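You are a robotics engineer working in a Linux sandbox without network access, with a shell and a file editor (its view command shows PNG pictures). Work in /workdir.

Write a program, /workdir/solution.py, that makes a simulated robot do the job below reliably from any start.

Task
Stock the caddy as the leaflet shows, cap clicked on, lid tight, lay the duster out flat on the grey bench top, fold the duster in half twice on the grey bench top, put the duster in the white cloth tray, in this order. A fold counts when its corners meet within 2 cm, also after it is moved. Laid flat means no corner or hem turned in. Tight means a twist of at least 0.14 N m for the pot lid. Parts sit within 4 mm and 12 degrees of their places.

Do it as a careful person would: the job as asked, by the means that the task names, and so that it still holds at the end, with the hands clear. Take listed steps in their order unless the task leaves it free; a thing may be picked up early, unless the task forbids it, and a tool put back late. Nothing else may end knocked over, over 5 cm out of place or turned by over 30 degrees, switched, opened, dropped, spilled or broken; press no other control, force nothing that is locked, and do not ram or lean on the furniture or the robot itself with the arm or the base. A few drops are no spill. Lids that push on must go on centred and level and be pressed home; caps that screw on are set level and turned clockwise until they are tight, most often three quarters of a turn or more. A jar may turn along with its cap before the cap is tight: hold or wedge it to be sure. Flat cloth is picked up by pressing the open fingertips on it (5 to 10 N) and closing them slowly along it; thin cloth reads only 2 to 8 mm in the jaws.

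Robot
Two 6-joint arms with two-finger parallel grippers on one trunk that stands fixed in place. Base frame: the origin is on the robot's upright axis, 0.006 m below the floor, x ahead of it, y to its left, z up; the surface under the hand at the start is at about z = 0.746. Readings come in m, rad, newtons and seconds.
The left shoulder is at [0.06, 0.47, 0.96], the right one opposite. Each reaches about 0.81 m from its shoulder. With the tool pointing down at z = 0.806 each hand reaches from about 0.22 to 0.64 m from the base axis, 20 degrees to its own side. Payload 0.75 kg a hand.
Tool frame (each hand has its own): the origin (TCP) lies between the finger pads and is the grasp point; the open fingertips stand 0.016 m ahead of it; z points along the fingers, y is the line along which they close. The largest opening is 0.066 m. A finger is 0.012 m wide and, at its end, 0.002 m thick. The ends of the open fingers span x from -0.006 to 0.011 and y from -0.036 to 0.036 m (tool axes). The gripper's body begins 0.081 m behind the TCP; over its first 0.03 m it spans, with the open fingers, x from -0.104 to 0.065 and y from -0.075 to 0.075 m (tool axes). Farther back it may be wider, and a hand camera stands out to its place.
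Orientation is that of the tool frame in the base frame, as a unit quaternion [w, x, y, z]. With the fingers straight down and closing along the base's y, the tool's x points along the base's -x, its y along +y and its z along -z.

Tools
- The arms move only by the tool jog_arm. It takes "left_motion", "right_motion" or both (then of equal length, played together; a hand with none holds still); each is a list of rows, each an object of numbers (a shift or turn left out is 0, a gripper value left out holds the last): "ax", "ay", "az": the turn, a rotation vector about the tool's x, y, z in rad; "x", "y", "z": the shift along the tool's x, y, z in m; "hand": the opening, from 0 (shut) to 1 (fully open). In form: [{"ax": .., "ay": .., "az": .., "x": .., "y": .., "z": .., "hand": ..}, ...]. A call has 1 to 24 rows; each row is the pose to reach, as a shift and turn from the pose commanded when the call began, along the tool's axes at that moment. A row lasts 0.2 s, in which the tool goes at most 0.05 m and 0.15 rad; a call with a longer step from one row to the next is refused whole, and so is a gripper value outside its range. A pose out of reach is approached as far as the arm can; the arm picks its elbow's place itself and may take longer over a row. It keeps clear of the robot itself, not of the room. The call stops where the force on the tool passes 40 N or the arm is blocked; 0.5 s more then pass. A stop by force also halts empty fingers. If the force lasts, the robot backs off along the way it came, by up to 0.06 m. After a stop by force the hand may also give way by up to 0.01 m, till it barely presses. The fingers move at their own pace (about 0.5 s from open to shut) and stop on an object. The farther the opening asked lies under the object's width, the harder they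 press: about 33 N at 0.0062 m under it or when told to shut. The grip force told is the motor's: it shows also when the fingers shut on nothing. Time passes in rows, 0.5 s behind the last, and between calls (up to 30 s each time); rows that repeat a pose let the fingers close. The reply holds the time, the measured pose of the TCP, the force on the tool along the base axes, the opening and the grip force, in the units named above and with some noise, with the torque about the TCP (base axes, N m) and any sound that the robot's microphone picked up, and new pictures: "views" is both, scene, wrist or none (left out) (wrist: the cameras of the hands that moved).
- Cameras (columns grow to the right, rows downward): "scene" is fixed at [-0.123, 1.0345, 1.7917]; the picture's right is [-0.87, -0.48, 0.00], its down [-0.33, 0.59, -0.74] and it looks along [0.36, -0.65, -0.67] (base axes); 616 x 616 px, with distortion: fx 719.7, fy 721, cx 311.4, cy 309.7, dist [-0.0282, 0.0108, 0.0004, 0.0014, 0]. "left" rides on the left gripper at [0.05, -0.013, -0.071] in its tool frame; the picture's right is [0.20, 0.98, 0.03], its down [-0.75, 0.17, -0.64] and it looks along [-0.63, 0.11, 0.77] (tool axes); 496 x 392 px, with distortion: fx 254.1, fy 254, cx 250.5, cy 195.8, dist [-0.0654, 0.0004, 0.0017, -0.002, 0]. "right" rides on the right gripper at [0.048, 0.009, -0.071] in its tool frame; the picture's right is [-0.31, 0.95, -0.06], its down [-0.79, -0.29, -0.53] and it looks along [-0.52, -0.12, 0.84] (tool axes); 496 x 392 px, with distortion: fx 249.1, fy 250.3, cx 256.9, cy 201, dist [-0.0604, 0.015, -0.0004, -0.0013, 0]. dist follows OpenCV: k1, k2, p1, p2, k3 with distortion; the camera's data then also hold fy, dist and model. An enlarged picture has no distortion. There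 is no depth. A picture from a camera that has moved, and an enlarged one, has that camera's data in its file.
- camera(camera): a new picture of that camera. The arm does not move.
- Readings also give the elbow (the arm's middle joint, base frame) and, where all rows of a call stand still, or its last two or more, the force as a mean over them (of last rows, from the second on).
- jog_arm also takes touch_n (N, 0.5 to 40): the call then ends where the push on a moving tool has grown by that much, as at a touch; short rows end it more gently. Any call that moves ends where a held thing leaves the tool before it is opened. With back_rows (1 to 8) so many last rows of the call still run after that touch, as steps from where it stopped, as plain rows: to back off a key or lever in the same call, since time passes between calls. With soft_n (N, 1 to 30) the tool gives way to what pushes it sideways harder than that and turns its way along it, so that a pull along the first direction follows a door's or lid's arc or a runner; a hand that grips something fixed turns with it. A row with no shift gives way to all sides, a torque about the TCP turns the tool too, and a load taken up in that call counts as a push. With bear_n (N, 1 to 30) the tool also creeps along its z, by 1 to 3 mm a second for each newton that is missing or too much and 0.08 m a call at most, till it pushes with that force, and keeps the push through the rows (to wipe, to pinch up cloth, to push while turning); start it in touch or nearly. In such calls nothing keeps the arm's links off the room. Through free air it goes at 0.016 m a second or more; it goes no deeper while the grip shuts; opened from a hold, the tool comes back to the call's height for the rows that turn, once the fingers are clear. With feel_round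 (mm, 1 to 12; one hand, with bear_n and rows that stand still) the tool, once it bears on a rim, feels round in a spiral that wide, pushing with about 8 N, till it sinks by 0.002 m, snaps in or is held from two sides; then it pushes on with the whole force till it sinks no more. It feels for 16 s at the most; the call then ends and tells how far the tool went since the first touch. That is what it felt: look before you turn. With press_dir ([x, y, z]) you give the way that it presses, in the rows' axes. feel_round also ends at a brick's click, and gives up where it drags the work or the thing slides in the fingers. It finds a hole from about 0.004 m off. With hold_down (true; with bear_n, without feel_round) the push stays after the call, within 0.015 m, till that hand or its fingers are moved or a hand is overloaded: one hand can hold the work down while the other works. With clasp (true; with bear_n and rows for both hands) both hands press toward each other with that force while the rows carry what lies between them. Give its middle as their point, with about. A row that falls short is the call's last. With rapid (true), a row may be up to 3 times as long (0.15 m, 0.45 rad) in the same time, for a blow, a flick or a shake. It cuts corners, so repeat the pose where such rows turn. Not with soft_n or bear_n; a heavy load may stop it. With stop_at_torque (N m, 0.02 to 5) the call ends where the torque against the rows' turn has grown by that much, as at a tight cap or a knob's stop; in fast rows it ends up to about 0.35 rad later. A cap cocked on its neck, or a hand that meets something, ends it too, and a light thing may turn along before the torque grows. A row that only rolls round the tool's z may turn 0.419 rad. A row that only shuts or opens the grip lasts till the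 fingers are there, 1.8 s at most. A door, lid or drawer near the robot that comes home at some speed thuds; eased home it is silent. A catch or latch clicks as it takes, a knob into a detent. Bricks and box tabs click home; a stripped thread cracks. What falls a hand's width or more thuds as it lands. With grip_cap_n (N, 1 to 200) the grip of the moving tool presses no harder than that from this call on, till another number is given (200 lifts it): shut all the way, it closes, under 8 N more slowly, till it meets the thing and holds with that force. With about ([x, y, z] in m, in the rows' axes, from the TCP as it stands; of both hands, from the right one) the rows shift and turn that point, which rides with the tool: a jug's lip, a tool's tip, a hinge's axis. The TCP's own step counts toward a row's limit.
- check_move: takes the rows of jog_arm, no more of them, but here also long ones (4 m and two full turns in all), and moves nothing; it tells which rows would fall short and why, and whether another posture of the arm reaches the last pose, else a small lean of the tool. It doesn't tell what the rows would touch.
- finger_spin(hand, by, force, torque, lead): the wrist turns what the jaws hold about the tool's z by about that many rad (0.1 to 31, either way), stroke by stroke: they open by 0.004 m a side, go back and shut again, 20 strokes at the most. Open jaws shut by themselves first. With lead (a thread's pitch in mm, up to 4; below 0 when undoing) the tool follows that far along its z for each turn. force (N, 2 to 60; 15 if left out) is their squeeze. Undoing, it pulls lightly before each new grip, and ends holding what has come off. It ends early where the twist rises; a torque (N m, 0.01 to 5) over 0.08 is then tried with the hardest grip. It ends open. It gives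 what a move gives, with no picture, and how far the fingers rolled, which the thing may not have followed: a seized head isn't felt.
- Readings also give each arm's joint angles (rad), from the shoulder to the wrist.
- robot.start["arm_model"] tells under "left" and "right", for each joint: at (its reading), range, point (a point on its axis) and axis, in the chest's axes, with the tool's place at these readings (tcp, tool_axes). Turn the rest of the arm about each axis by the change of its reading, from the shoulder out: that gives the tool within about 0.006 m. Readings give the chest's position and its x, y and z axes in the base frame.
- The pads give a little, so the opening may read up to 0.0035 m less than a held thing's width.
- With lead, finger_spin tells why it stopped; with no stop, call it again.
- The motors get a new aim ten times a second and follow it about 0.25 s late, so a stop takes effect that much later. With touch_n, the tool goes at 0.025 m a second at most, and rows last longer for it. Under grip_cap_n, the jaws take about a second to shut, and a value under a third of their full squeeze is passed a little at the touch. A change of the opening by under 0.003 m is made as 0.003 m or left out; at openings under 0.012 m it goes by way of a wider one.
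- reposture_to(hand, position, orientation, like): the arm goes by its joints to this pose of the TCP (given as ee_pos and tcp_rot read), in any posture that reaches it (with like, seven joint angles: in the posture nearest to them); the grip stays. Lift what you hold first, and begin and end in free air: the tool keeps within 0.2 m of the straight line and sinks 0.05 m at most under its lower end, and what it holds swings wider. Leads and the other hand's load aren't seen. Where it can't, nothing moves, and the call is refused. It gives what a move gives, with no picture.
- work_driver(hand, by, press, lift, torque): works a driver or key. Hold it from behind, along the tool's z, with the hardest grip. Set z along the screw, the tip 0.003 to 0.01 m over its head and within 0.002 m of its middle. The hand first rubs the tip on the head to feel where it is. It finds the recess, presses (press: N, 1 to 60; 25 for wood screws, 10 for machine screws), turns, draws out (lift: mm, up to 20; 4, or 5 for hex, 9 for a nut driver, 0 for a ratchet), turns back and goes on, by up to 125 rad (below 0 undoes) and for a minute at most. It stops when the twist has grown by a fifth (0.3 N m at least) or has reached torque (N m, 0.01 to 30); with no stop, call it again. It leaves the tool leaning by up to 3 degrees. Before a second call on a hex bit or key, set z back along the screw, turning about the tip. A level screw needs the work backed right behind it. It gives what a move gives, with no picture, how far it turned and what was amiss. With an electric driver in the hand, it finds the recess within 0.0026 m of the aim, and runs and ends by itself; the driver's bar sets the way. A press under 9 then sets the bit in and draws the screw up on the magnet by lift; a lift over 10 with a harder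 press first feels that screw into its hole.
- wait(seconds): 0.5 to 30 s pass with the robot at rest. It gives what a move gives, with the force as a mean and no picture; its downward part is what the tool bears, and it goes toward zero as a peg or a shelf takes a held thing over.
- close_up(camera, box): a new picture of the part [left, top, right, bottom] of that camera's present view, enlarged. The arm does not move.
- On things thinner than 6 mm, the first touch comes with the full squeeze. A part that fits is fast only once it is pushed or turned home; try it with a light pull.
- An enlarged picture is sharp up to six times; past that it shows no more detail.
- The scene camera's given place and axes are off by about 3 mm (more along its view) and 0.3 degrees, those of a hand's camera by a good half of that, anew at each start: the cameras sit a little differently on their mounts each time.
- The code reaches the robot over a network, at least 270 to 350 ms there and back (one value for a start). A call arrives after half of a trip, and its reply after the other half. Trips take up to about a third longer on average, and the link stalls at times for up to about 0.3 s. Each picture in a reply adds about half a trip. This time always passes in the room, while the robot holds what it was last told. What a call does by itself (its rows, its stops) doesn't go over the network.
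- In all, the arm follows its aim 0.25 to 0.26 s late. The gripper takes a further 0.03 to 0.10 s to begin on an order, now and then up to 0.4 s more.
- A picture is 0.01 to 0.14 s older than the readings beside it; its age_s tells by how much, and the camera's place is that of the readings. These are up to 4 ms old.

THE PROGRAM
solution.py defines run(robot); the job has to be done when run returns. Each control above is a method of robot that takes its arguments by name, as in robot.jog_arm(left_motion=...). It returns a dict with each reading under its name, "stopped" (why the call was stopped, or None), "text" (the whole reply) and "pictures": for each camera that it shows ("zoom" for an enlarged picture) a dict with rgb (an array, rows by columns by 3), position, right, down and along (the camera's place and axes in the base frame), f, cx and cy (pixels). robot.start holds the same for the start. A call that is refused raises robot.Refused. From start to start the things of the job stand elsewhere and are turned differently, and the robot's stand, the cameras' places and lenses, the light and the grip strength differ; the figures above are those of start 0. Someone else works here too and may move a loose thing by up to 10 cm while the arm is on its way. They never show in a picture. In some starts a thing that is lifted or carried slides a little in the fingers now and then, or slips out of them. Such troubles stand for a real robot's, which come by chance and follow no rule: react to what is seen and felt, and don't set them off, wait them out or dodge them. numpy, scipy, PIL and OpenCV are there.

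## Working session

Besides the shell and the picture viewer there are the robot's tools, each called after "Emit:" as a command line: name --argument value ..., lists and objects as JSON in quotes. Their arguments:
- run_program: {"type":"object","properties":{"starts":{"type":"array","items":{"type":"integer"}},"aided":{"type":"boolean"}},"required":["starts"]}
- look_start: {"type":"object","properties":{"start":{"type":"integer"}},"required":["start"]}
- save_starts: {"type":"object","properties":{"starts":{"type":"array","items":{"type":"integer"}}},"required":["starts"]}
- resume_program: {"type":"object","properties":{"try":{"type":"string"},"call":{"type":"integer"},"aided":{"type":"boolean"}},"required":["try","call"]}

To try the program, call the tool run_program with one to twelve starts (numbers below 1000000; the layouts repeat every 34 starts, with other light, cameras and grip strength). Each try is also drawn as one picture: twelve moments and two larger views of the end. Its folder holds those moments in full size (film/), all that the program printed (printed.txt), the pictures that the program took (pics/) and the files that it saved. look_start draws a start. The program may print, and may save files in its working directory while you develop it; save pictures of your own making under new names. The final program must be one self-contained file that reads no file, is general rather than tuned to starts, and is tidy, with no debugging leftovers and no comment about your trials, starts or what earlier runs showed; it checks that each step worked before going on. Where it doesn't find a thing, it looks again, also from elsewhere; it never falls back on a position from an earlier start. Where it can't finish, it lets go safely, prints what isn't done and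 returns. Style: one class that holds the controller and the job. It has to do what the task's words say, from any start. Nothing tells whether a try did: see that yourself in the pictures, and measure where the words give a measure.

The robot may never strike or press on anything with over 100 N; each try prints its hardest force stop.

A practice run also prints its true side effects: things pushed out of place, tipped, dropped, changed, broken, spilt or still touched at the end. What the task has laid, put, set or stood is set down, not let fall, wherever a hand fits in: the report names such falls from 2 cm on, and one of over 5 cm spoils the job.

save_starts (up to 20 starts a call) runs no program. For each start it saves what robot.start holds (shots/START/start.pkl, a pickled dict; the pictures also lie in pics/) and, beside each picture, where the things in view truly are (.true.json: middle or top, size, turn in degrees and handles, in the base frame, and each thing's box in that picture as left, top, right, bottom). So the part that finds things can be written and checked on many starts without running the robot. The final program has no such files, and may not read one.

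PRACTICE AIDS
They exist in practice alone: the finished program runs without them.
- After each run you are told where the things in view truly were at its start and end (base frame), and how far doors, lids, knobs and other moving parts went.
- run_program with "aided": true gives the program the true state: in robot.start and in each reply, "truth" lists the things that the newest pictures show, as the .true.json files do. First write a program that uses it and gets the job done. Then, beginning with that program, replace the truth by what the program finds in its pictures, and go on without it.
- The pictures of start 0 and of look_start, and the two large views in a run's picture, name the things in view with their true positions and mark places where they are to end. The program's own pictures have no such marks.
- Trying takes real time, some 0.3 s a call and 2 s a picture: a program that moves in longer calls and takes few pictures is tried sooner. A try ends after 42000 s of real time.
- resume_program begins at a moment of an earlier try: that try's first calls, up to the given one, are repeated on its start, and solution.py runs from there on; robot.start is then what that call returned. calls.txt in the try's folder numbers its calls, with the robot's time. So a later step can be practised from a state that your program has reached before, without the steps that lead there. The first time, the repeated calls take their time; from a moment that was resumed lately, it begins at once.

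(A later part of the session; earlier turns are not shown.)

```bash
cd /workdir && cat src/90_job.py; cat dev/harness.py
```

```text
    # ------------------------------------------------------------ the job

    def recover(self):
        """After a mishap: note what the hands have lost, and raise them."""
        self.call("wait", seconds=1.0)
        if self.site is not None:
            self.shed_duster()
        for hand in HANDS:
            if self.held[hand] and not self.holds(hand, self.held[hand][0]):
                self.lost[self.held[hand][0]] = flat(self.load_pose(hand)[:3, 3]) + self.level * UP
                self.held[hand] = None
            if not self.held[hand]:
                self.set_jaws(hand, self.width(hand) + 0.012)
            tool = self.tool(hand)
            tips = carry(tool, TIPS)
            if tips[2] < self.level + 0.15:
                self.slide(hand, self.within_reach(hand, tool[:3, :3], flat(tips) + (self.level + 0.17) * UP))
        if "caddy" in self.lost:
            self.refind_caddy()
            del self.lost["caddy"]

    def achieve(self, step, tries):
        """Do a step, again if something goes wrong."""
        for self.mishaps in range(tries):
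            try:
                if self.mishaps:
                    self.recover()
                return step()
            except (RuntimeError, self.robot.Refused) as error:
                self.note('FAILED', getattr(step, '__name__', None) or step.args, error)  #D
                trouble = error
        raise RuntimeError(trouble)

    def prepare(self):
        """Find the things and calibrate the arms."""
        self.find_caddy()
        self.find_bench()
        self.survey(STANDING, self.bench[:3, 3], 1)
        for hand in (OTHER[self.stocker], self.stocker):
            self.travel(OTHER[hand], self.resting_posture(OTHER[hand], away_from=self.caddy_corners() + 0.2 * UP))
            if not self.calibrate(hand):
                raise RuntimeError(f"the {hand} hand's camera doesn't see the caddy")
        if self.refind_caddy() > 0.004:
            raise RuntimeError("the caddy was moved")
        missing = [name for name in STANDING if name not in self.place]
        if missing:
            self.survey(missing, self.place["caddy"][:3, 3] / 2 + self.bench[:3, 3] / 2 - 0.1 * EX, 8)

    def locate(self, name):
        """Find a thing whose place is not known."""
        near = self.lost.get(name, self.bench[:3, 3])
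        if name in BARS:
            if name not in self.lost and "rest" not in self.place:
                self.locate("rest")
            near = self.lost.pop(name, None)
            self.find_bars([bar for bar in BARS if bar not in self.seated],
                           self.place["rest"][:3, 3] if near is None else near)
        else:
            self.survey([name], near, 9 + 5 * self.mishaps)
        if name not in self.place:
            raise RuntimeError(f"the {name} was not found")

    def stock(self, name):
        hand, helper = self.stocker, OTHER[self.stocker]
        for _ in range(8):
            if name in self.seated:
                return self.check_seat(name)
            if self.held[hand]:
                self.fit_in(hand)
            elif self.held[helper]:
                (self.hand_over if name in BARS else self.put_aside)(helper)
            elif name in self.place:
                (self.fetch_bar if name in BARS else self.fetch)(name)
            else:
                self.locate(name)
        raise RuntimeError(f"the {name} is not in its place")

    def withdraw(self):
        """Set down what the hands still hold and take them clear of the work."""
        self.recover()
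        for hand in HANDS:
            if self.held[hand]:
                self.put_aside(hand)
        self.park(np.vstack([self.extent(name) for name in self.place] or [self.level * UP]))

    def steps(self):
        """The job's steps in their order: what is to be done, the method for it and its number of tries."""
        yield "find the things", self.prepare, 4
        for name in SEATS:
            yield f"put the {name} in its place", functools.partial(self.stock, name), 14
            if name == "lid":
                yield "tighten the lid", self.tighten_lid, 4
        yield "make room for the duster", self.clear_site, 4
        yield "lay out and fold the duster", self.fold_duster, 12
        yield "put the duster in the tray", self.put_away, 5
        yield "put the caddy back", self.return_caddy, 2

    def work(self):
        steps = list(self.steps())
        try:
            while steps:
                self.achieve(*steps[0][1:])
                self.mark({13: 'cal', 7: 'tight', 4: 'stocked', 3: 'site', 2: 'folded', 1: 'away', 0: 'end'}.get(len(steps) - 1, 'part'))  #D
                del steps[0]
        except Exception as error:
            self.note(traceback.format_exc())  #D
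            print(f"Stopped: {error}. Not done: {'; '.join(step[0] for step in steps)}.")
        try:
            self.achieve(self.withdraw, 3)
        except RuntimeError as error:
            print(f"The hands are not clear: {error}.")


def run(robot):
    Job(robot).work()
import pickle, time, os, traceback
np.set_printoptions(suppress=True, linewidth=220, precision=2)
TRUE = dict(caddy='care caddy', can='spray can', pot='grease pot', oil='oil bottle', brush='wire brush', rod='brass rod', stone='polishing stone', cap='can cap', lid='pot lid', duster='duster', tray='white cloth tray', rest='tool rest', bench='grey bench top', leaflet='leaflet')
V = {}
class Dev(Job):
    def __init__(self, robot, state=None):
        self.log = []; self.n = 0; self.truth = {t['name']: t for t in robot.start.get('truth', [])}; self.t0 = time.time()
        if state is None: Job.__init__(self, robot)
        else:
            self.__dict__.update(pickle.load(open(state, 'rb'))); self.robot = robot; self.now.update(robot.start); self.__dict__.setdefault('going', {h: np.zeros(6) for h in HANDS}); self.__dict__.setdefault('lost', {}); self.__dict__.setdefault('folds', 0); self.clicked = False; self.__dict__.setdefault('pulls', 0); self.__dict__.setdefault('turned_over', False); self.__dict__.setdefault('hangs', 0); self.__dict__.setdefault('smoothed', []); self.__dict__.setdefault('random', np.random.default_rng(0)); self.stocker = 'left'; self.__dict__.setdefault('mishaps', 0); self.__dict__.setdefault('lid_turn', 0); self.__dict__.setdefault('caddy_home', self.place['caddy']); self.grey = {(c, z): self.grey.get((c, z), self.grey.get(c)).copy() for c in self.wide for z in (False, True)}
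    def call(self, control, **k):
        t = time.time(); aim = {h: self.aim[h].copy() for h in HANDS}
        r = Job.call(self, control, **k); self.n += 1
        self.truth.update({t['name']: t for t in r.get('truth', [])})
        e = dict(n=self.n, control=control, args=k, reply={a: b for a, b in r.items() if a != 'pictures'}, real=time.time() - t, aim=aim, tool={h: self.tool(h) for h in HANDS}, q=dict(self.q))
        if 'camera' in k: e['frame'] = self.camera_frame(k['camera']); e['grey'] = self.grey[k['camera'], control == 'close_up'].copy()
        self.log.append(e)
        extra = [l for l in r['text'].split('\n') if not l.startswith(('time', 'left_', 'right_', 'chest', 'left joints', 'right joints', 'stops so far', 'stopped in')) and 'stops so far' not in l and 'of its own' not in l and l.strip() not in ('', 'taken')]
        if extra or r['stopped']: self.note('   >>', control, r['stopped'], '|', ' / '.join(extra))
        return r
    def note(self, *a):
        with open('notes.txt', 'a') as f: print(f"[{self.n} {self.now.get('time')}]", *[round(float(x), 4) if isinstance(x, (float, np.floating)) else x for x in a], file=f)
    def mark(self, name):
        d = {k: v for k, v in self.__dict__.items() if k not in ('robot', 'log', 't0')}; d['now'] = {k: v for k, v in self.now.items() if k != 'pictures'}
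        pickle.dump(d, open(f'state_{self.n}_{name}.pkl', 'wb')); self.note('MARK', name, 'real', round(time.time() - self.t0), 'cpu', round(time.process_time()))
        if name == 'seen' and not self.folds and time.time() - self.t0 > V.get('limit', 1e9): raise KeyError('time')
    def true(self, name):
        t = self.truth.get(TRUE[name]) or self.truth.get('cloth tray' if name == 'tray' else '')
        return t
    def adopt_truth(self, names=('can','pot','oil','cap','lid','tray','rest','leaflet')):
        c = self.true('caddy'); self.off = self.place['caddy'][:3, 3] - (np.array(c['centre']) - [0, 0, .015])
        for n in names:
            t = self.truth.get('cloth tray') if n == 'tray' else self.true(n)
            if t is None: continue
            p = np.array(t['centre']) + self.off; p[2] = self.level; R = about_z(np.radians(t.get('yaw', 0)))
            if n == 'leaflet': p = p - R @ [0, .085, 0]
            self.place[n] = pose(R, p)
    def to_true(self):
        c = self.caddy0; return pose(about_z(np.radians(c[0]['yaw'])), np.array(c[0]['centre']) - [0, 0, .015]) @ inverse(c[1])
    def miss(self, name, frame):
        if not hasattr(self, 'caddy0'): self.caddy0 = (self.true('caddy'), self.place['caddy'])
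        t = self.truth.get('cloth tray') if name == 'tray' else self.true(name)
        if not t or not self.caddy0[0]: return ''
        c = np.array(t['centre']); mine = carry(self.to_true(), self.extent(name, frame).mean(0))
        return 'vs truth', ((mine - c) * 1000).round(1).tolist(), t.get('yaw'), t.get('tilt')
    def draw(self, view, outline, frame, tag):
        im = (view['image'] * 150).clip(0, 255).astype(np.uint8)[..., ::-1].copy()
        for o, f in zip(*((outline, frame) if isinstance(outline, list) else ([outline], [frame]))):
            for e in o(carry(inverse(f), view['eye'])):
                for p in project(view, carry(f, e[0])): cv2.circle(im, tuple(int(v) for v in np.clip(p, -9, 9999) + .5), 1, (255, 0, 255), -1)
        cv2.imwrite(f'fit_{self.n:03d}_{len(os.listdir(".")):03d}_{tag}.jpg', im)
    def cloth_note(self, views, rim, tag='cloth'):
        d = self.true('duster'); c = np.r_[(rim.min(0) + rim.max(0))[:2] / 2, self.level]; H = .26; cell = .0013
        g = level_grid(c, H, cell)[::-1, ::-1].transpose(1, 0, 2); ims = [sample(v['image'], project(v, g)) for v in views]; im = (np.where((g[..., 1:2] > c[1]), ims[0], ims[-1]) * 150).clip(0, 255).astype(np.uint8)[..., ::-1].copy()
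        P = lambda p: (int((H - p[1] + c[1]) / cell + .5), int((H - p[0] + c[0]) / cell + .5))
        for p in rim[::4]: im[min(P(p)[1], len(im) - 1), min(P(p)[0], len(im) - 1)] = (255, 0, 255)
        for t, b, a, s in rim_corners(rim): cv2.putText(im, f'{s:.1f}', P(t - .012 * (a + b)), 0, .35, (255, 255, 255))
        box = rim_box(rim); own = []
        if d:
            own = carry(inverse(self.to_true()), np.array(d['own_corners']))
            for i, p in enumerate(own): cv2.circle(im, P(p), 2, (255, 0, 0), -1); cv2.putText(im, str(i), P(p), 0, .4, (255, 0, 0))
            own = ((own - self.level * UP) * 1000).round().astype(int).tolist()
        cv2.putText(im, f'{os.getcwd()[-11:]} {self.n} {d and d.get("lies_open")}', (3, 14), 0, .45, (255, 255, 255))
        cv2.imwrite(f'fit_{self.n:03d}_{tag}.jpg', im)
        self.note(tag, 'area', round(ring_area(rim) / .0972, 3), 'sides', (length(np.roll(box, -1, 0) - box) * 1000).round(), 'dent', round(1000 * length(even_ring(box)[:, None] - rim).min(1).max()), '|', d and (d.get('lies_open'), round(1000 * (d['top_z'] - self.caddy0[0]['centre'][2] + .015))), own, own and d['lies_open'] < .6 and ('GAP', [int(length(np.array(own[a]) - own[b])) for a, b in ((0, 3), (1, 2), (0, 1), (2, 3), (0, 2), (1, 3))]) or '')
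    def own(self):
        d = self.true('duster')
        return d and ((carry(inverse(self.to_true()), np.array(d['own_corners'])) - self.level * UP) * 1000).round().astype(int).tolist()
    def in_tool(self, h):
        o = self.own()
        if o: p = carry(inverse(self.tips(h)), np.array(o) / 1000 + self.level * UP); return (p[length(p) < .08] * 1000).round().astype(int).tolist()
    def snap(self, tag, p, s=(.11, .11, .04)):
        if V.get('snap', 1): self.look('scene', p + box_corners(s)); self.note('   SNAP', tag, self.own(), [self.width(h) for h in HANDS], [int((self.tips(h)[2, 3] - self.level) * 1e3) for h in HANDS])
    def peek(self, h, *a):
        p, q = (carry(self.tool(k), hand_points(round(self.width(k), 3))) for k in HANDS)
        if V.get('snap', 1): self.look(h)
        self.note('   SNAP' if V.get('snap', 1) else '   peek', h, self.own(), self.width(h), round(length(p[:, None] - q).min() * 1000), self.force(h), *a)
    def done(self): pickle.dump(self.log, open('log.pkl', 'wb'))
def find_state(robot):
    import glob
    if not robot.start.get('time'): return None
    best = []
    for f in glob.glob('/workdir/runs/*/state_*.pkl'):
        if not any(k in f for k in globals().get('MARKS', ('stocked',))): continue
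        now = pickle.load(open(f, 'rb'))['now']
        best.append((abs(now['time'] - robot.start['time']) * .002 + sum(length(np.array(now[h + '_ee_pos']) - robot.start[h + '_ee_pos']) for h in HANDS), -os.path.getmtime(f), f))
    open('notes.txt', 'a').write(f'STATE {min(best)}\n')
    return min(best)[2]
def run(robot):
    job = Dev(robot, globals().get('STATE') or find_state(robot))
    try: experiment(job)
    except Exception: job.note(traceback.format_exc()); print(traceback.format_exc()[-600:])
    finally: job.done()
def next_variant():
    L = open('/workdir/tmp/queue.txt').read().strip().split('\n'); open('/workdir/tmp/queue.txt', 'w').write('\n'.join(L[1:] + L[:1]))
    open('notes.txt', 'a').write('VARIANT ' + L[0] + '\n'); return eval('dict(' + L[0] + ')')
def at_call(j, run, n):
    j.n = n
    for h in HANDS: j.q[h] = j.read_joints(h)
    j.aim = [e for e in pickle.load(open(f'/workdir/runs/{run}/log.pkl', 'rb')) if e['n'] == n + 1][0]['aim']
```

```bash
cd /workdir && cat tmp/seq.py; python tmp/seq.py '117*' | cut -c1-420; grep -n "FOLDED\|SWING\|WHIP\|LAYING\|ENTRY\|LEAVING\|HEM_INSET\|END_INSET\|FOLDS" -A2 src/10_head.py | head -70
```

```text
"""seq.py RUNGLOB: actions and true states"""
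import sys,glob,re,numpy as np
for g in sys.argv[1:]:
  for r in sorted(glob.glob('runs/'+g)):
    out=[];act=''
    for l in open(r+'/notes.txt'):
        if ' LAY ' in l: act+=('S' if '0.354' in l else 'L')+('f' if 'True' in l else '')
        elif ' grips ' in l and l.strip().endswith('True'):
            v=[float(x) for x in re.findall(r'-?\d+\.\d*',l.split('grips')[1])[:4]];d=np.subtract(v[2:],v[:2]);act+='n' if d[1]<-abs(d[0]) else 'f' if d[1]>abs(d[0]) else 'l' if d[0]<0 else 'r'
        elif 'SMOOTH' in l: act+='sm'
        elif 'PULL' in l: act+='p'
        elif 'SWIVEL' in l: act+='sw'
        elif 'BRUSH' in l: act+='br'
        elif 'FAILED fold' in l: act+='X'
        elif ' cloth area' in l and '[[' in l:
            o=float(re.search(r'\| \(([\d.]+)',l)[1]);c=np.array(eval(re.search(r'\[\[.*\]\]',l)[0]),float)
            s=np.linalg.norm(np.roll(c,-1,0)-c,axis=1);d=np.linalg.norm(c[:2]-c[2:],axis=1);n=[354,272]*2
            e=min((s-n).min(),(d-446.4).min())
            out.append(f"{act}>{l[1:].split()[0]}:{o*100:.0f}/{-e:.0f}"+('*' if e>-10 and o>.96 else ''));act=''
    print(r[5:],' '.join(out))
117_start101 >407:32/306 p>416:48/206 p>425:56/200 nXX>453:21/360 p>465:21/352 p>474:21/355 p>483:22/350 p>497:22/370 nX>508:22/370 p>517:22/373 p>526:22/380 p>535:21/399 p>549:22/397 p>566:22/395 nX>576:22/395 p>585:22/392 p>594:22/394 p>603:22/397 p>617:23/390 nX>628:23/390 p>637:22/382 p>646:22/387 p>655:22/388 p>669:22/389 p>686:23/385 nX>696:23/385 p>705:22/384 p>714:22/384 p>723:23/391 p>737:23/383 p>754:23/385
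117_start69 >412:29/275 p>421:46/214 p>430:58/207 nL>457:86/102 fSf>481:86/118 p>490:84/118 p>499:81/115 nL>527:97/30 fLfX>553:98/23 nS>578:78/142 fX>596:76/191 nS>620:82/119 nSf>645:89/127
117_start70 
117_start76 >416:33/267 p>425:54/192 p>434:65/177 nL>462:96/25 >493:51/265 sw>504:51/266 >535:27/441 p>544:27/439 p>553:27/439 >559:27/439 >569:28/437 >582:27/438
117_start80 >758:27/286 p>767:42/242 p>776:55/232 nL>803:92/62 fLf>828:99/7* >861:51/267 sw>872:51/266 >903:25/440 >909:25/440 >920:25/441 >933:26/440
117_start81 >385:26/296 p>394:46/264 p>404:58/257 nL>433:98/19 >472:52/259 sw>483:52/260 rLf>516:51/263 fL>541:52/242 fLf>566:49/237 fL>591:98/15 >618:99/15 fLf>643:99/20
117_start84 >466:30/296 p>475:62/159 p>485:76/138 nL>512:86/70 nLf>536:97/26 fL>571:97/12 >602:50/255 sw>612:49/258 >651:29/361 p>661:29/359 p>670:30/356 p>680:30/354 p>698:30/363 nSf>720:38/257
117_start86 >678:29/267 p>687:53/193 p>697:61/195 nL>725:100/3* >761:75/71 fX>787:31/367 p>796:32/375 p>805:34/357 nS>830:59/203 p>839:64/182 p>848:58/222 rSf>884:90/90
117_start89 >519:27/291 p>528:47/278 p>537:52/278 nL>570:88/49 fLf>595:97/15 >626:50/263 sw>636:51/260 >667:25/431 >673:25/431 >684:26/433 >697:26/435
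117_start92 >483:28/274 p>492:46/194 p>501:55/192 nL>529:92/53 fLf>554:99/7* >585:52/264 sw>595:51/265 >626:26/434 >632:26/434 >643:26/434 >656:26/436
117_start93 >423:29/255 p>433:42/238 p>442:56/224 nX>467:25/332 p>476:26/331 p>485:27/330 p>494:26/331 fSf>522:78/104 nL>545:98/5* >576:51/268 sw>586:50/268 >625:35/314 p>634:36/284 p>643:36/266 fLf>671:93/57
117_start98 >439:32/274 p>448:46/202 p>457:62/191 nS>482:77/115 nLf>509:98/29 >540:51/268 sw>550:51/268 >583:26/442 >589:26/442 >599:26/443 >612:26/435
43:HEM_INSET, END_INSET = 0.03, 0.02
44-ANY_WAY = np.array([[np.cos(angle), np.sin(angle), 0.0] for angle in np.arange(6) * np.pi / 6])
45-# The swing that sets the hanging duster down: the hands' lead over the landing place, and their height less the duster's.
46:SWING = [(-0.086, -0.002), (-0.026, -0.002), (0.034, -0.002), (-0.002, -0.029), (-0.038, -0.057), (-0.064, -0.093),
47-         (-0.082, -0.115), (-0.094, -0.129)]
48:WHIP = [(-0.15, 0.0), (-0.075, -0.005), (-0.013, -0.003), (-0.092, -0.034), (-0.087, -0.105), (-0.115, -0.14)]
49-# The hands' way down to a hem's place: how far back, how high, how much the duster hangs, the twist.
50:LAYING = [(0.14, 0.13, 1.0), (0.09, 0.08, 0.85, 0.18), (0.025, 0.055, 0.5, 0.18)]
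51-# The stops of a hand that comes from the duster's side: the place of its lower fingertip (from a corner along that side,
52-# inward and up), its opening, how far it points ahead and down, and how far it has turned over.
53:ENTRY = np.array([(*spot, 0.05, -0.3, 0.68, 0.0) for spot in [
54-    (0.1, -0.027, 0.033), (0.1, -0.017, 0.008), (0.1, -0.012, 0.005), (0.1, 0.023, 0.005), (0.085, 0.023, 0.003),
55:    (END_INSET, 0.019, 0.003)]])
56:LEAVING = np.array([(0.0, 0.0, 0.0, 0.0), (0.0, 0.0, 0.0, 0.014), (0.0, 0.0, 0.0, 0.024), (0.0, -0.02, 0.01, 0.024),
57-                    (0.0, -0.04, 0.06, 0.024)]) @ np.eye(4, 7)
58-# For each fold: how far the hands point ahead, how far they draw the duster in as they lift it, and where they lay its
--
60:FOLDS = [(0.05, 0.05, np.array([-0.001, -0.008, 0.0])), (-0.15, 0.075, np.array([0.006, 0.0, 0.0]))]
61-# The duster's rim with no, one and two folds: its least and most length and width, and its deepest dent.
62:FOLDED = [((0.343, 0.261), (0.374, 0.292), 0.013), ((0.338, 0.118), (0.37, 0.147), 0.018), ((0.16, 0.122), (0.19, 0.156), 0.018)]
63-REST_SIZE = (0.08, 0.13, 0.012)
64-REST_PLATE, REST_RAIL, RAIL_AT = (0.08, 0.13, 0.004), (0.008, 0.13, 0.012), 0.028
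```

```bash
cd /workdir && cat tmp/cl.py; cat tmp/show.py; bash tmp/n.sh '117*' 'FAILED|NO HOLD' 200
```

```text
"""cl.py COLS W RUNGLOB... : the cloth charts of some runs, one run per row"""
from dev.util import *
import os
cols,w=int(sys.argv[1]),int(sys.argv[2]);ims=[]
for g in sys.argv[3:]:
  for r in sorted(glob.glob('runs/'+g)):
    L=[cv2.resize(cv2.imread(f),(w,w),interpolation=cv2.INTER_AREA) for f in sorted(glob.glob(r+'/fit_*_cloth.jpg'),key=lambda f:int(f.split('fit_')[1].split('_')[0]))[:int(os.environ.get('N',99))]]
    while len(L)%cols:L.append(np.zeros((w,w,3),np.uint8))
    ims+=L
mont(ims,'tmp/o.png',cols)
"""show.py COLS W item... ; item = RUN:N (view of call N), RUN:fN (fit pictures of call N), or a file"""
from dev.util import *
cols,w=int(sys.argv[1]),int(sys.argv[2]);ims=[];C={}
for a in sys.argv[3:]:
    if ':' not in a: L=[cv2.imread(a)]
    else:
        run,ns=a.split(':');L=[]
        for n in ns.split(','):
            if n[0]=='f': L+=[cv2.imread(f) for f in sorted(glob.glob(f'runs/{run}/fit_{int(n[1:]):03d}_*'))]
            else:
                V=C.setdefault(run,None) or views(run);C[run]=V;k=max(k for k in V if k<=int(n));L.append(bgr(load(V[k])['image']))
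    for im in L:
        s=w/max(im.shape[:2]);im=cv2.resize(im,None,fx=s,fy=s,interpolation=cv2.INTER_AREA);cv2.putText(im,a[-22:],(3,12),0,.4,(255,255,255));ims.append(im)
H=max(i.shape[0] for i in ims);ims=[np.pad(i,((0,H-i.shape[0]),(0,w-i.shape[1]),(0,0))) for i in ims]
while len(ims)%cols: ims.append(ims[0]*0)
cv2.imwrite('tmp/o.png',np.vstack([np.hstack(ims[i:i+cols]) for i in range(0,len(ims),cols)]))
== 117_start101
[439 850.2] FAILED fold_duster the duster slipped out of the fingers
[441 854.5] FAILED fold_duster stopped in row 6 (left hand): the held thing left the tool; the commanded pose is now the measured one
[500 967.0] FAILED fold_duster the duster is not where it was
[568 1088.0] FAILED fold_duster the duster is not where it was
[620 1178.2] FAILED fold_duster the duster is not where it was
[688 1299.2] FAILED fold_duster the duster is not where it was
== 117_start69
[545 1047.3] FAILED fold_duster stopped in row 20 (right hand): the held thing left the tool; the commanded pose is now the measured one
[588 1128.2] FAILED fold_duster stopped in row 4 (right hand): the held thing left the tool; the commanded pose is now the measured one
== 117_start70
[351 667.4] FAILED ('brush',) the brush doesn't go in
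[354 672.6] FAILED ('brush',) there is no room to set the brush down
[356 675.5] FAILED ('brush',) there is no room to set the brush down
[358 678.6] FAILED ('brush',) there is no room to set the brush down
[360 681.6] FAILED ('brush',) there is no room to set the brush down
[362 684.6] FAILED ('brush',) there is no room to set the brush down
[364 687.5] FAILED ('brush',) there is no room to set the brush down
[366 690.5] FAILED ('brush',) there is no room to set the brush down
[368 693.4] FAILED ('brush',) there is no room to set the brush down
[370 696.4] FAILED ('brush',) there is no room to set the brush down
[372 699.3] FAILED ('brush',) there is no room to set the brush down
[374 702.3] FAILED ('brush',) there is no room to set the brush down
[376 705.2] FAILED ('brush',) there is no room to set the brush down
[378 708.2] FAILED ('brush',) there is no room to set the brush down
[380 711.2] FAILED withdraw there is no room to set the brush down
[384 717.0] FAILED withdraw there is no room to set the brush down
[388 722.8] FAILED withdraw there is no room to set the brush down
== 117_start76
[139 228.8] FAILED ('cap',) the cap is not where it was
== 117_start80
[104 176.0] FAILED ('can',) the can was not found
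[136 234.1] FAILED ('can',) the can was not found
[263 452.9] FAILED ('pot',) the pot was not found
[303 515.8] FAILED ('pot',) the pot was not found
[354 601.5] FAILED ('pot',) the pot was not found
[741 1350.2] FAILED clear_site a way leads out of reach
== 117_start81
[612 1164.3] NO HOLD 2
== 117_start84
== 117_start86
[410 694.3] FAILED tighten_lid the lid doesn't get tight
[600 1043.8] FAILED ('stone',) the stone was not found
[752 1322.0] NO HOLD 2
[775 1362.1] FAILED fold_duster the duster slipped out of the fingers
== 117_start89
[157 223.9] FAILED ('pot',) the pot was not found
[198 281.4] FAILED ('pot',) the pot was not found
== 117_start92
[151 259.9] FAILED ('lid',) the lid is not where it was
[466 892.6] FAILED clear_site a way leads out of reach
== 117_start93
[331 647.1] FAILED ('brush',) the brush is not in its place
[458 894.6] FAILED fold_duster stopped in row 3 (right hand): the held thing left the tool; the commanded pose is now the measured one
== 117_start98
```

```bash
cd /workdir && N=10 python tmp/cl.py 5 330 117_start101 117_start69
```

```text
(no output)
```

View /workdir/tmp/o.png

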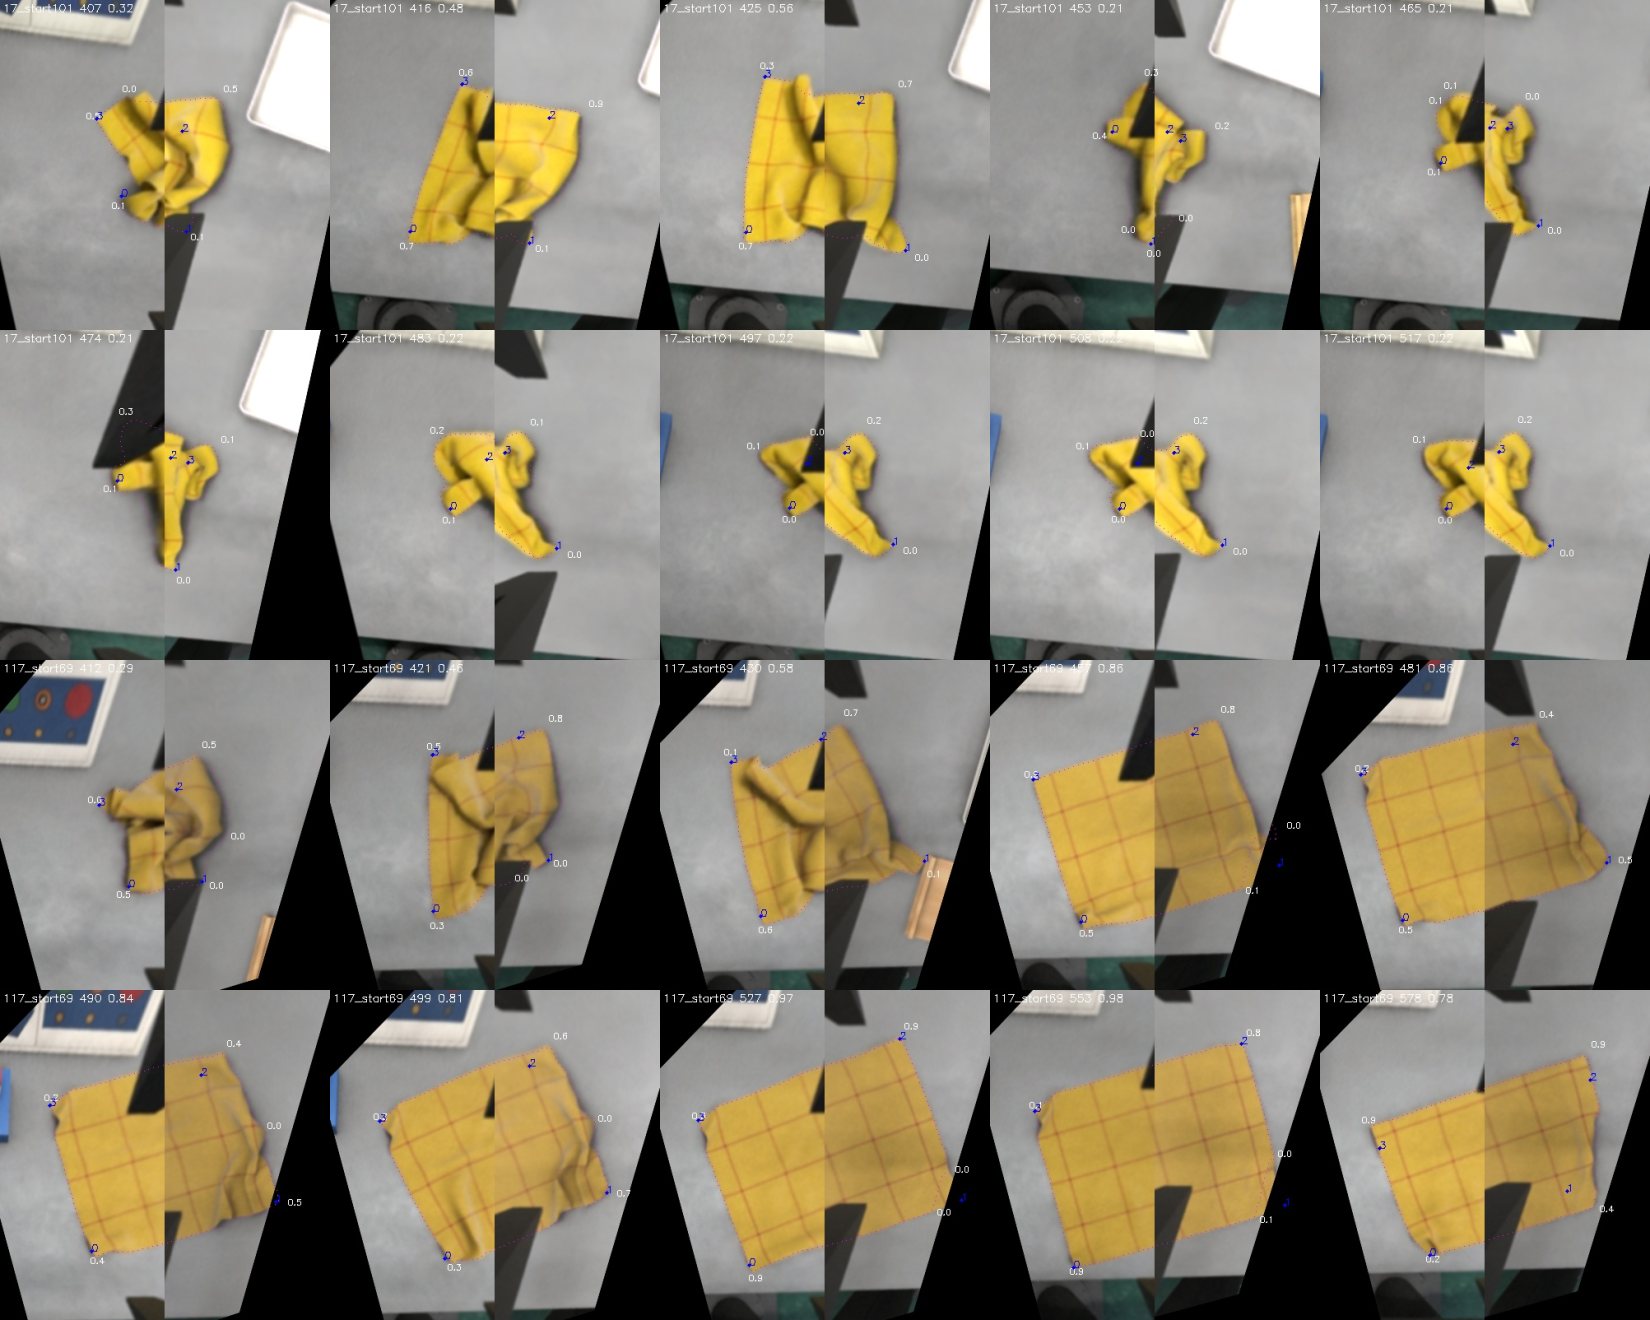

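```bash
cd /workdir && python tmp/show.py 5 330 117_start81:f433,f472,f483,f591,f618 117_start84:f536,f571,f602,f612,f651 117_start86:f725,f761 117_start93:f576,f586,f625 117_start76:f462,f493,f535 117_start98:f509,f540
```

```text
(no output)
```

View /workdir/tmp/o.png

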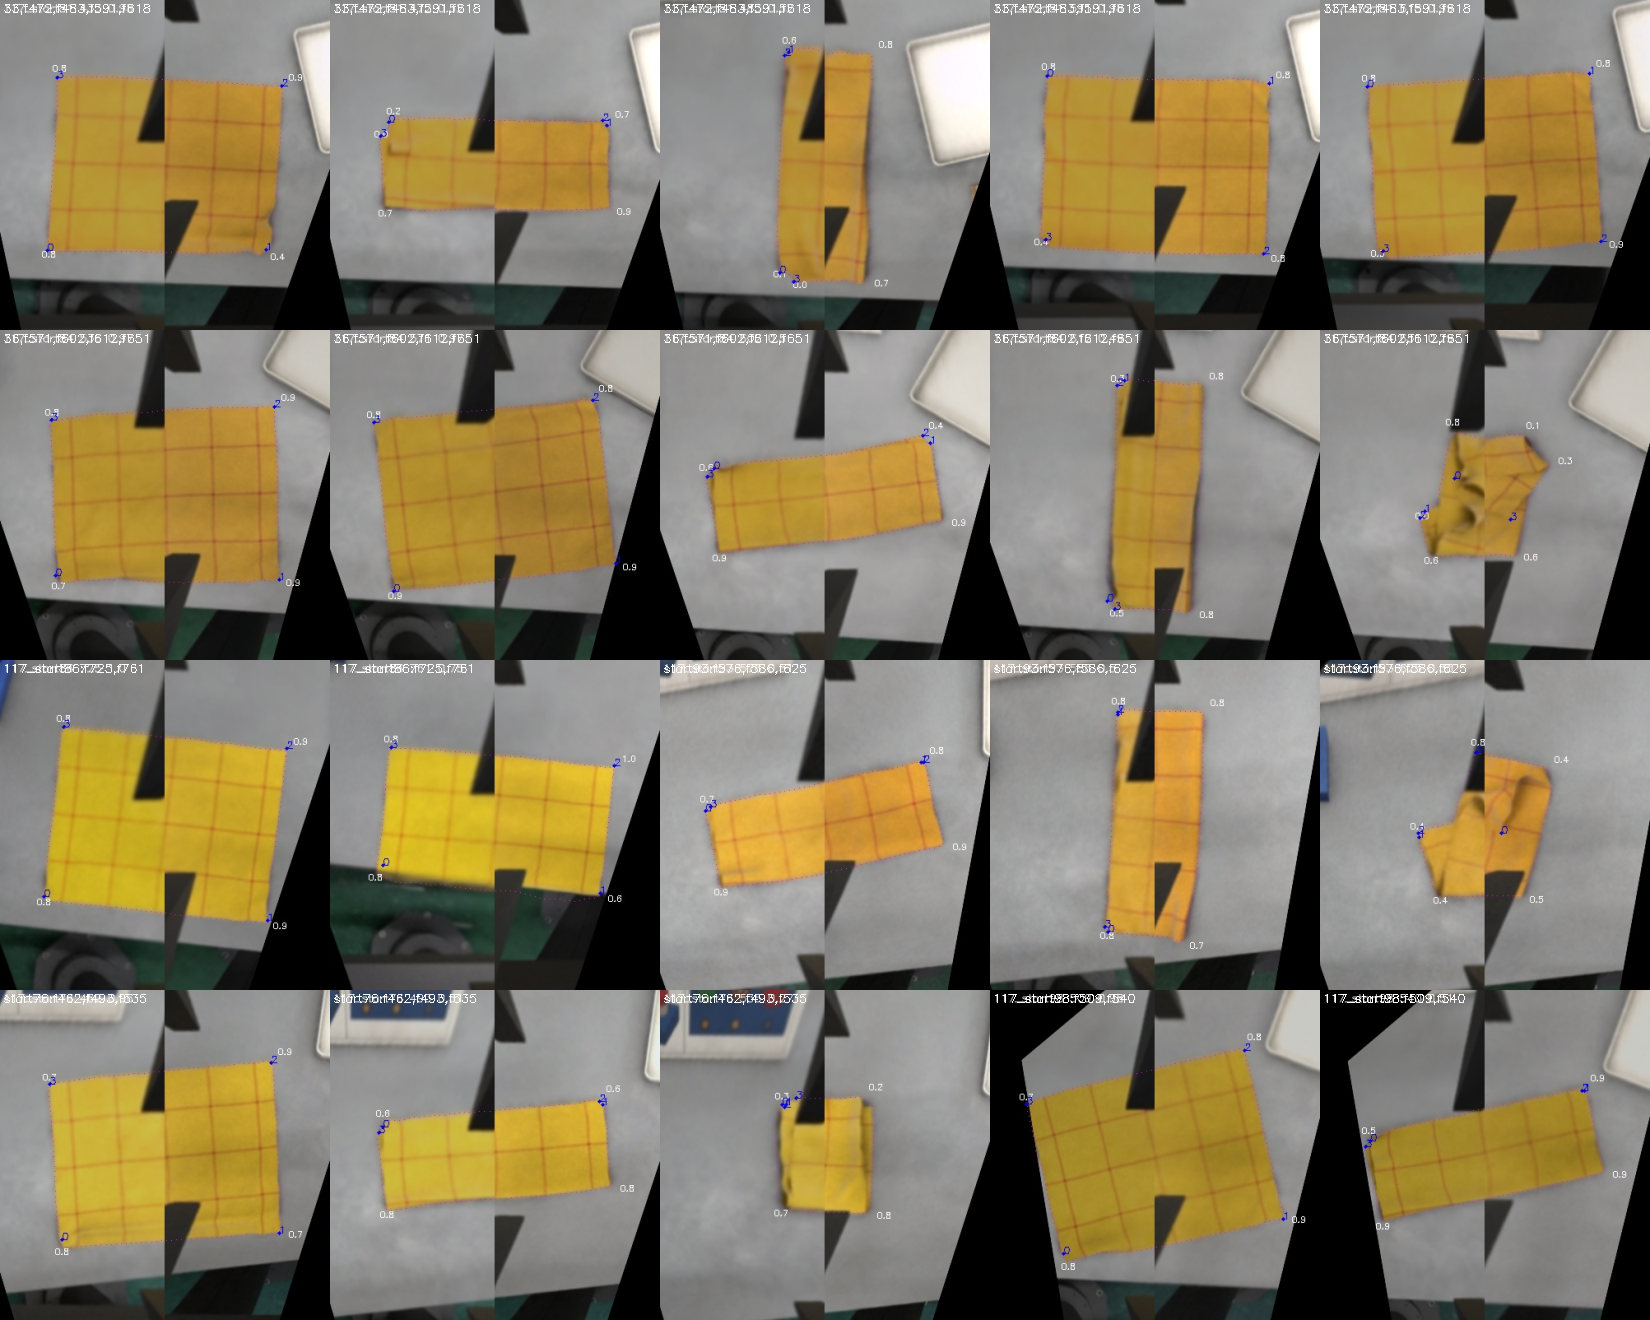

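```bash
cd /workdir && f(){ awk -v a=$2 -v b=$3 '{n=substr($1,2)+0; if(n>=a&&n<=b)print}' runs/117_start$1/notes.txt | sed 's/  */ /g' | cut -c1-210; echo; }; f 84 612 651; f 93 586 625; f 86 725 761; f 81 591 618
```

```text
[612 1117.3] cloth area 0.507 sides [356. 136. 362. 140.] dent 13 | (0.49, 20) [[304, 74, 19], [652, 46, 2], [644, 58, 1], [291, 63, 5]] ('GAP', [22, 14, 349, 353, 340, 361])
[612 1117.3] MARK seen real 2157 cpu 56
[614 1121.0] aim left [ 0.68 -2.12] 0.8164
[615 1121.0] aim right [0.84 3.73] 0.6666
[619 1130.6] go 0.0 -4 0.0141 0.0225
[625 1145.8] slid left 0.052 [[240, 52, 15], [566, 108, 3], [556, 118, 1], [232, 38, -5]]
[627 1148.2] slid left 0.049 [[213, 44, 2], [543, 120, 3], [533, 129, 1], [235, 29, -37]]
[629 1150.6] slid left 0.038 [[227, 38, -57], [521, 125, 3], [511, 134, 1], [249, 17, -68]]
[632 1156.8] slid right 0.058 [[222, 42, -53], [520, 125, 2], [510, 134, 1], [246, 20, -70]]
[634 1159.1] slid right 0.052 [[223, 43, -54], [520, 124, 2], [509, 134, 1], [247, 22, -71]]
[636 1161.5] slid right 0.036 [[226, 54, -54], [518, 107, 2], [508, 117, 1], [247, 35, -73]]
[638 1164.6] SNAP left [[226, 52, -54], [518, 102, 2], [508, 113, 1], [246, 34, -73]] 0.0014 86 [ 1.9 -2.4 -0.2]
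[638 1164.6] GRIP left 0.0014 0.038 [[47, 32, 50]]
[638 1164.6] GRIP right 0.0022 0.036 []
[643 1171.0] cloth track left 0.2371 [587.72 20.23] [ -8. -39.] [[305, 48, 135], [461, 88, 2], [449, 98, 1], [343, -53, 58]]
[643 1171.0] cloth track right 0.2371 [ 576.67 -115.75] [ -8. -39.] [[305, 48, 135], [461, 88, 2], [449, 98, 1], [343, -53, 58]]
[645 1178.3] SNAP down [[505, 36, 29], [460, 90, 1], [449, 98, 1], [445, -50, 10]] [0.0014, 0.0022] [11, 13]
[645 1178.3] steeper [[0, 0, 0, 0, 0, 0, 0, 0, 0, 0, 0, 0, 0], [0, 0, 0, 0, 0, 0, 0, 0, 0, 0, 0, 0, 0]]
[651 1192.4] cloth area 0.294 sides [198. 158. 197. 148.] dent 27 | (0.29, 39) [[512, 43, 19], [460, 90, 1], [449, 98, 1], [448, -45, 7]] ('GAP', [109, 13, 72, 143, 85, 135])
[651 1192.4] MARK seen real 2448 cpu 57
[651 1192.4] PULL right [ 0.4 -0.05] [-0.07 -0.09] False

[586 1155.8] cloth area 0.507 sides [360. 140. 351. 140.] dent 12 | (0.5, 14) [[287, 73, 1], [630, 58, 1], [634, 57, 2], [295, 78, 4]] ('GAP', [9, 4, 343, 339, 347, 335])
[586 1155.8] MARK seen real 2168 cpu 80
[588 1159.8] aim left [ 0.37 -1.6 ] 0.9202
[589 1159.8] aim right [1.27 1.01] 1.0
[593 1170.5] go 0.0 4 0.0183 0.0229
[599 1185.9] slid left 0.043 [[238, 31, 1], [579, 96, 1], [583, 96, 2], [245, 38, 6]]
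[601 1188.5] slid left 0.041 [[219, 30, -3], [557, 110, 1], [561, 110, 2], [226, 38, 4]]
[603 1190.9] slid left 0.047 [[201, 35, -15], [533, 122, 1], [537, 122, 2], [204, 41, -4]]
[606 1197.1] slid right 0.061 [[202, 47, -16], [533, 122, 1], [537, 122, 2], [206, 56, -1]]
[608 1199.6] slid right 0.061 [[204, 49, -18], [533, 122, 1], [537, 122, 2], [207, 57, -1]]
[610 1202.1] slid right 0.046 [[205, 50, -19], [533, 122, 1], [537, 122, 2], [207, 59, -1]]
[612 1205.6] SNAP left [[203, 49, -17], [533, 122, 1], [537, 122, 2], [207, 58, -1]] 0.0018 87 [ 2.3 -3.1 1.5]
[612 1205.6] GRIP left 0.0018 0.047 [[61, 3, 30], [59, -1, 12]]
[612 1205.6] GRIP right 0.0021 0.046 []
[617 1212.3] cloth track left 0.3452 [538.62 53.54] [-39. -8.] [[319, -74, 113], [470, 120, 1], [476, 122, 2], [304, 46, 195]]
[617 1212.3] cloth track right 0.2369 [ 566.83 -117.12] [ -8. -39.] [[319, -74, 113], [470, 120, 1], [476, 122, 2], [304, 46, 195]]
[619 1219.9] SNAP down [[475, -48, 5], [470, 120, 1], [476, 121, 1], [592, 33, 2]] [0.0018, 0.0021] [13, 14]
[619 1219.9] steeper [[0, 0, 0, 0, 0, 0, 0, 0, 0, 0, 0, 0, 0], [0, 0, 0, 0, 0, 0, 0, 0, 0, 0, 0, 0, 0]]
[625 1234.7] cloth area 0.342 sides [208. 118. 256. 198.] dent 51 | (0.35, 36) [[475, -10, 9], [470, 120, 1], [476, 122, 1], [602, 30, 2]] ('GAP', [133, 6, 130, 156, 132, 159])
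[625 1234.7] MARK seen real 2459 cpu 81
[625 1234.7] PULL right [ 0.57 -0.07] [ 0.01 -0.12] False

[725 1273.3] cloth area 1.012 sides [354. 277. 357. 277.] dent 5 | (1.0, 9) [[354, 231, 1], [316, -122, 1], [587, -152, 1], [621, 200, 1]] 
[725 1273.3] MARK seen real 1935 cpu 60
[727 1276.7] aim left [-0.44 -0.35] 1.0
[728 1276.7] aim right [-0.87 0.81] 0.9982
[738 1301.2] slid left 0.069 [[296, 224, 1], [325, -129, 1], [576, -113, 1], [538, 241, 1]]
[740 1303.4] slid left 0.054 [[289, 218, -24], [322, -131, 1], [575, -99, 1], [517, 251, 1]]
[742 1305.7] slid left 0.036 [[297, 198, -62], [321, -137, 1], [573, -86, 1], [498, 261, 1]]
[745 1311.8] slid right 0.056 [[304, 224, -69], [256, -117, -15], [511, -114, 1], [500, 242, 1]]
[747 1314.1] slid right 0.051 [[306, 233, -71], [269, -110, -39], [491, -120, 1], [499, 236, 1]]
[749 1316.4] slid right 0.031 [[308, 236, -77], [270, -103, -64], [470, -124, 1], [497, 230, 1]]
[751 1319.5] SNAP left [[309, 238, -77], [269, -101, -66], [468, -124, 1], [497, 230, 1]] 0.0 309 [ 2.7 -0.8 -4.3]
[751 1319.5] GRIP left 0.0 0.036 []
[751 1319.5] GRIP right 0.0 0.031 [[22, -55, 46]]
[752 1322.0] NO HOLD 2
[761 1336.2] cloth area 0.779 sides [355. 216. 356. 211.] dent 10 | (0.75, 6) [[311, 242, -77], [267, -101, -68], [468, -123, 1], [496, 229, 1]] 
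[761 1336.2] MARK seen real 2091 cpu 61
[761 1336.2] hem 3.3181 [ 0.46 -0.12] 0.9656 [0.49 0.23] 0.7873
[761 1336.2] hem 1.8585 [0.3 0.25] 0.7878 [ 0.26 -0.1 ] 0.577
[761 1336.2] grips 1 [ 0.46 -0.12] [0.49 0.23] [3, 10] True

[591 1120.4] cloth area 0.999 sides [356. 275. 355. 272.] dent 13 | (0.98, 9) [[527, 243, 3], [516, -108, 1], [247, -99, 5], [268, 245, 9]] 
[591 1120.4] MARK seen real 2494 cpu 60
[593 1124.0] aim left [ 0.39 -0.12] 0.982
[594 1124.0] aim right [-0.43 0.83] 0.9988
[604 1149.8] slid left 0.045 [[502, 260, 4], [516, -94, 2], [275, -112, 6], [240, 232, 9]]
[606 1152.2] slid left 0.026 [[502, 260, 4], [516, -94, 2], [275, -112, 6], [240, 231, 9]]
[609 1158.5] slid right 0.012 [[502, 260, 4], [516, -94, 2], [257, -103, 17], [241, 232, 9]]
[611 1161.7] SNAP left [[501, 259, 4], [518, -93, 1], [256, -101, 24], [240, 232, 9]] 0.0 311 [ 1.9 -0.2 -4.9]
[611 1161.7] GRIP left 0.0 0.026 [[18, -5, -2]]
[611 1161.7] GRIP right 0.0021 0.012 [[7, -2, -29]]
[612 1164.3] NO HOLD 2
[618 1176.0] cloth area 0.997 sides [358. 273. 354. 274.] dent 13 | (0.99, 9) [[496, 253, 3], [518, -98, 2], [252, -116, 1], [237, 229, 9]] 
[618 1176.0] MARK seen real 2634 cpu 60
[618 1176.0] hem 2.8268 [ 0.52 -0.1 ] 0.7986 [0.49 0.25] 0.8224
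[618 1176.0] hem 2.3578 [0.24 0.24] 0.336 [ 0.25 -0.12] 0.9069
[618 1176.0] grips 1 [ 0.52 -0.1 ] [0.49 0.25] [4, 10] True
```

```bash
cd /workdir && grep -h "slid" runs/117*/notes.txt | sed 's/  */ /g' | cut -c1-40 | tr '\n' ';' | cut -c1-3000; python tmp/show.py 4 420 117_start86:738,745 117_start84:625,632 117_start93:599,606 117_start81:604,606,611 117_start92:567,570 117_start92:608
```

```text
[475 874.5] slid left 0.025 [[254, 149, ;[478 880.6] slid right 0.027 [[248, 151,;[517 963.4] slid left 0.026 [[237, 65, 2;[520 969.5] slid right 0.017 [[238, 68, ;[841 1536.7] slid left 0.009 [[271, 206,;[844 1543.1] slid right 0.031 [[270, 197;[846 1545.3] slid right 0.021 [[270, 197;[885 1631.4] slid left 0.025 [[270, 57, ;[888 1637.7] slid right 0.017 [[268, 69,;[446 847.8] slid left 0.064 [[224, 242, ;[448 850.2] slid left 0.056 [[212, 233, ;[450 852.6] slid left 0.038 [[211, 232, ;[453 858.6] slid right 0.057 [[210, 235,;[455 861.1] slid right 0.043 [[210, 235,;[457 863.5] slid right 0.023 [[210, 235,;[604 1149.8] slid left 0.045 [[502, 260,;[606 1152.2] slid left 0.026 [[502, 260,;[609 1158.5] slid right 0.012 [[502, 260;[584 1059.0] slid left 0.014 [[279, 149,;[587 1064.9] slid right 0.018 [[274, 147;[625 1145.8] slid left 0.052 [[240, 52, ;[627 1148.2] slid left 0.049 [[213, 44, ;[629 1150.6] slid left 0.038 [[227, 38, ;[632 1156.8] slid right 0.058 [[222, 42,;[634 1159.1] slid right 0.052 [[223, 43,;[636 1161.5] slid right 0.036 [[226, 54,;[738 1301.2] slid left 0.069 [[296, 224,;[740 1303.4] slid left 0.054 [[289, 218,;[742 1305.7] slid left 0.036 [[297, 198,;[745 1311.8] slid right 0.056 [[304, 224;[747 1314.1] slid right 0.051 [[306, 233;[749 1316.4] slid right 0.031 [[308, 236;[608 1030.5] slid left 0.022 [[268, 168,;[611 1036.4] slid right 0.024 [[266, 169;[649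 1115.8] slid left 0.026 [[269, 69, ;[652 1121.9] slid right 0.027 [[271, 67,;[567 1076.1] slid left 0.014 [[291, 180,;[570 1082.2] slid right 0.023 [[286, 174;[608 1165.3] slid left 0.023 [[264, 65, ;[611 1171.7] slid right 0.023 [[268, 67,;[558 1094.5] slid left 0.028 [[529, 146,;[561 1100.8] slid right 0.017 [[529, 146;[599 1185.9] slid left 0.043 [[238, 31, ;[601 1188.5] slid left 0.041 [[219, 30, ;[603 1190.9] slid left 0.047 [[201, 35, ;[606 1197.1] slid right 0.061 [[202, 47,;[608 1199.6] slid right 0.061 [[204, 49,;[610 1202.1] slid right 0.046 [[205, 50,;[522 991.2] slid left 0.017 [[305, 61, 1;[525 997.2] slid right 0.018 [[299, 62, ;[563 1078.0] slid left 0.036 [[305, -29,;[565 1080.3] slid left 0.015 [[314, -37,;[568 1086.3] slid right 0.024 [[321, -34;
```

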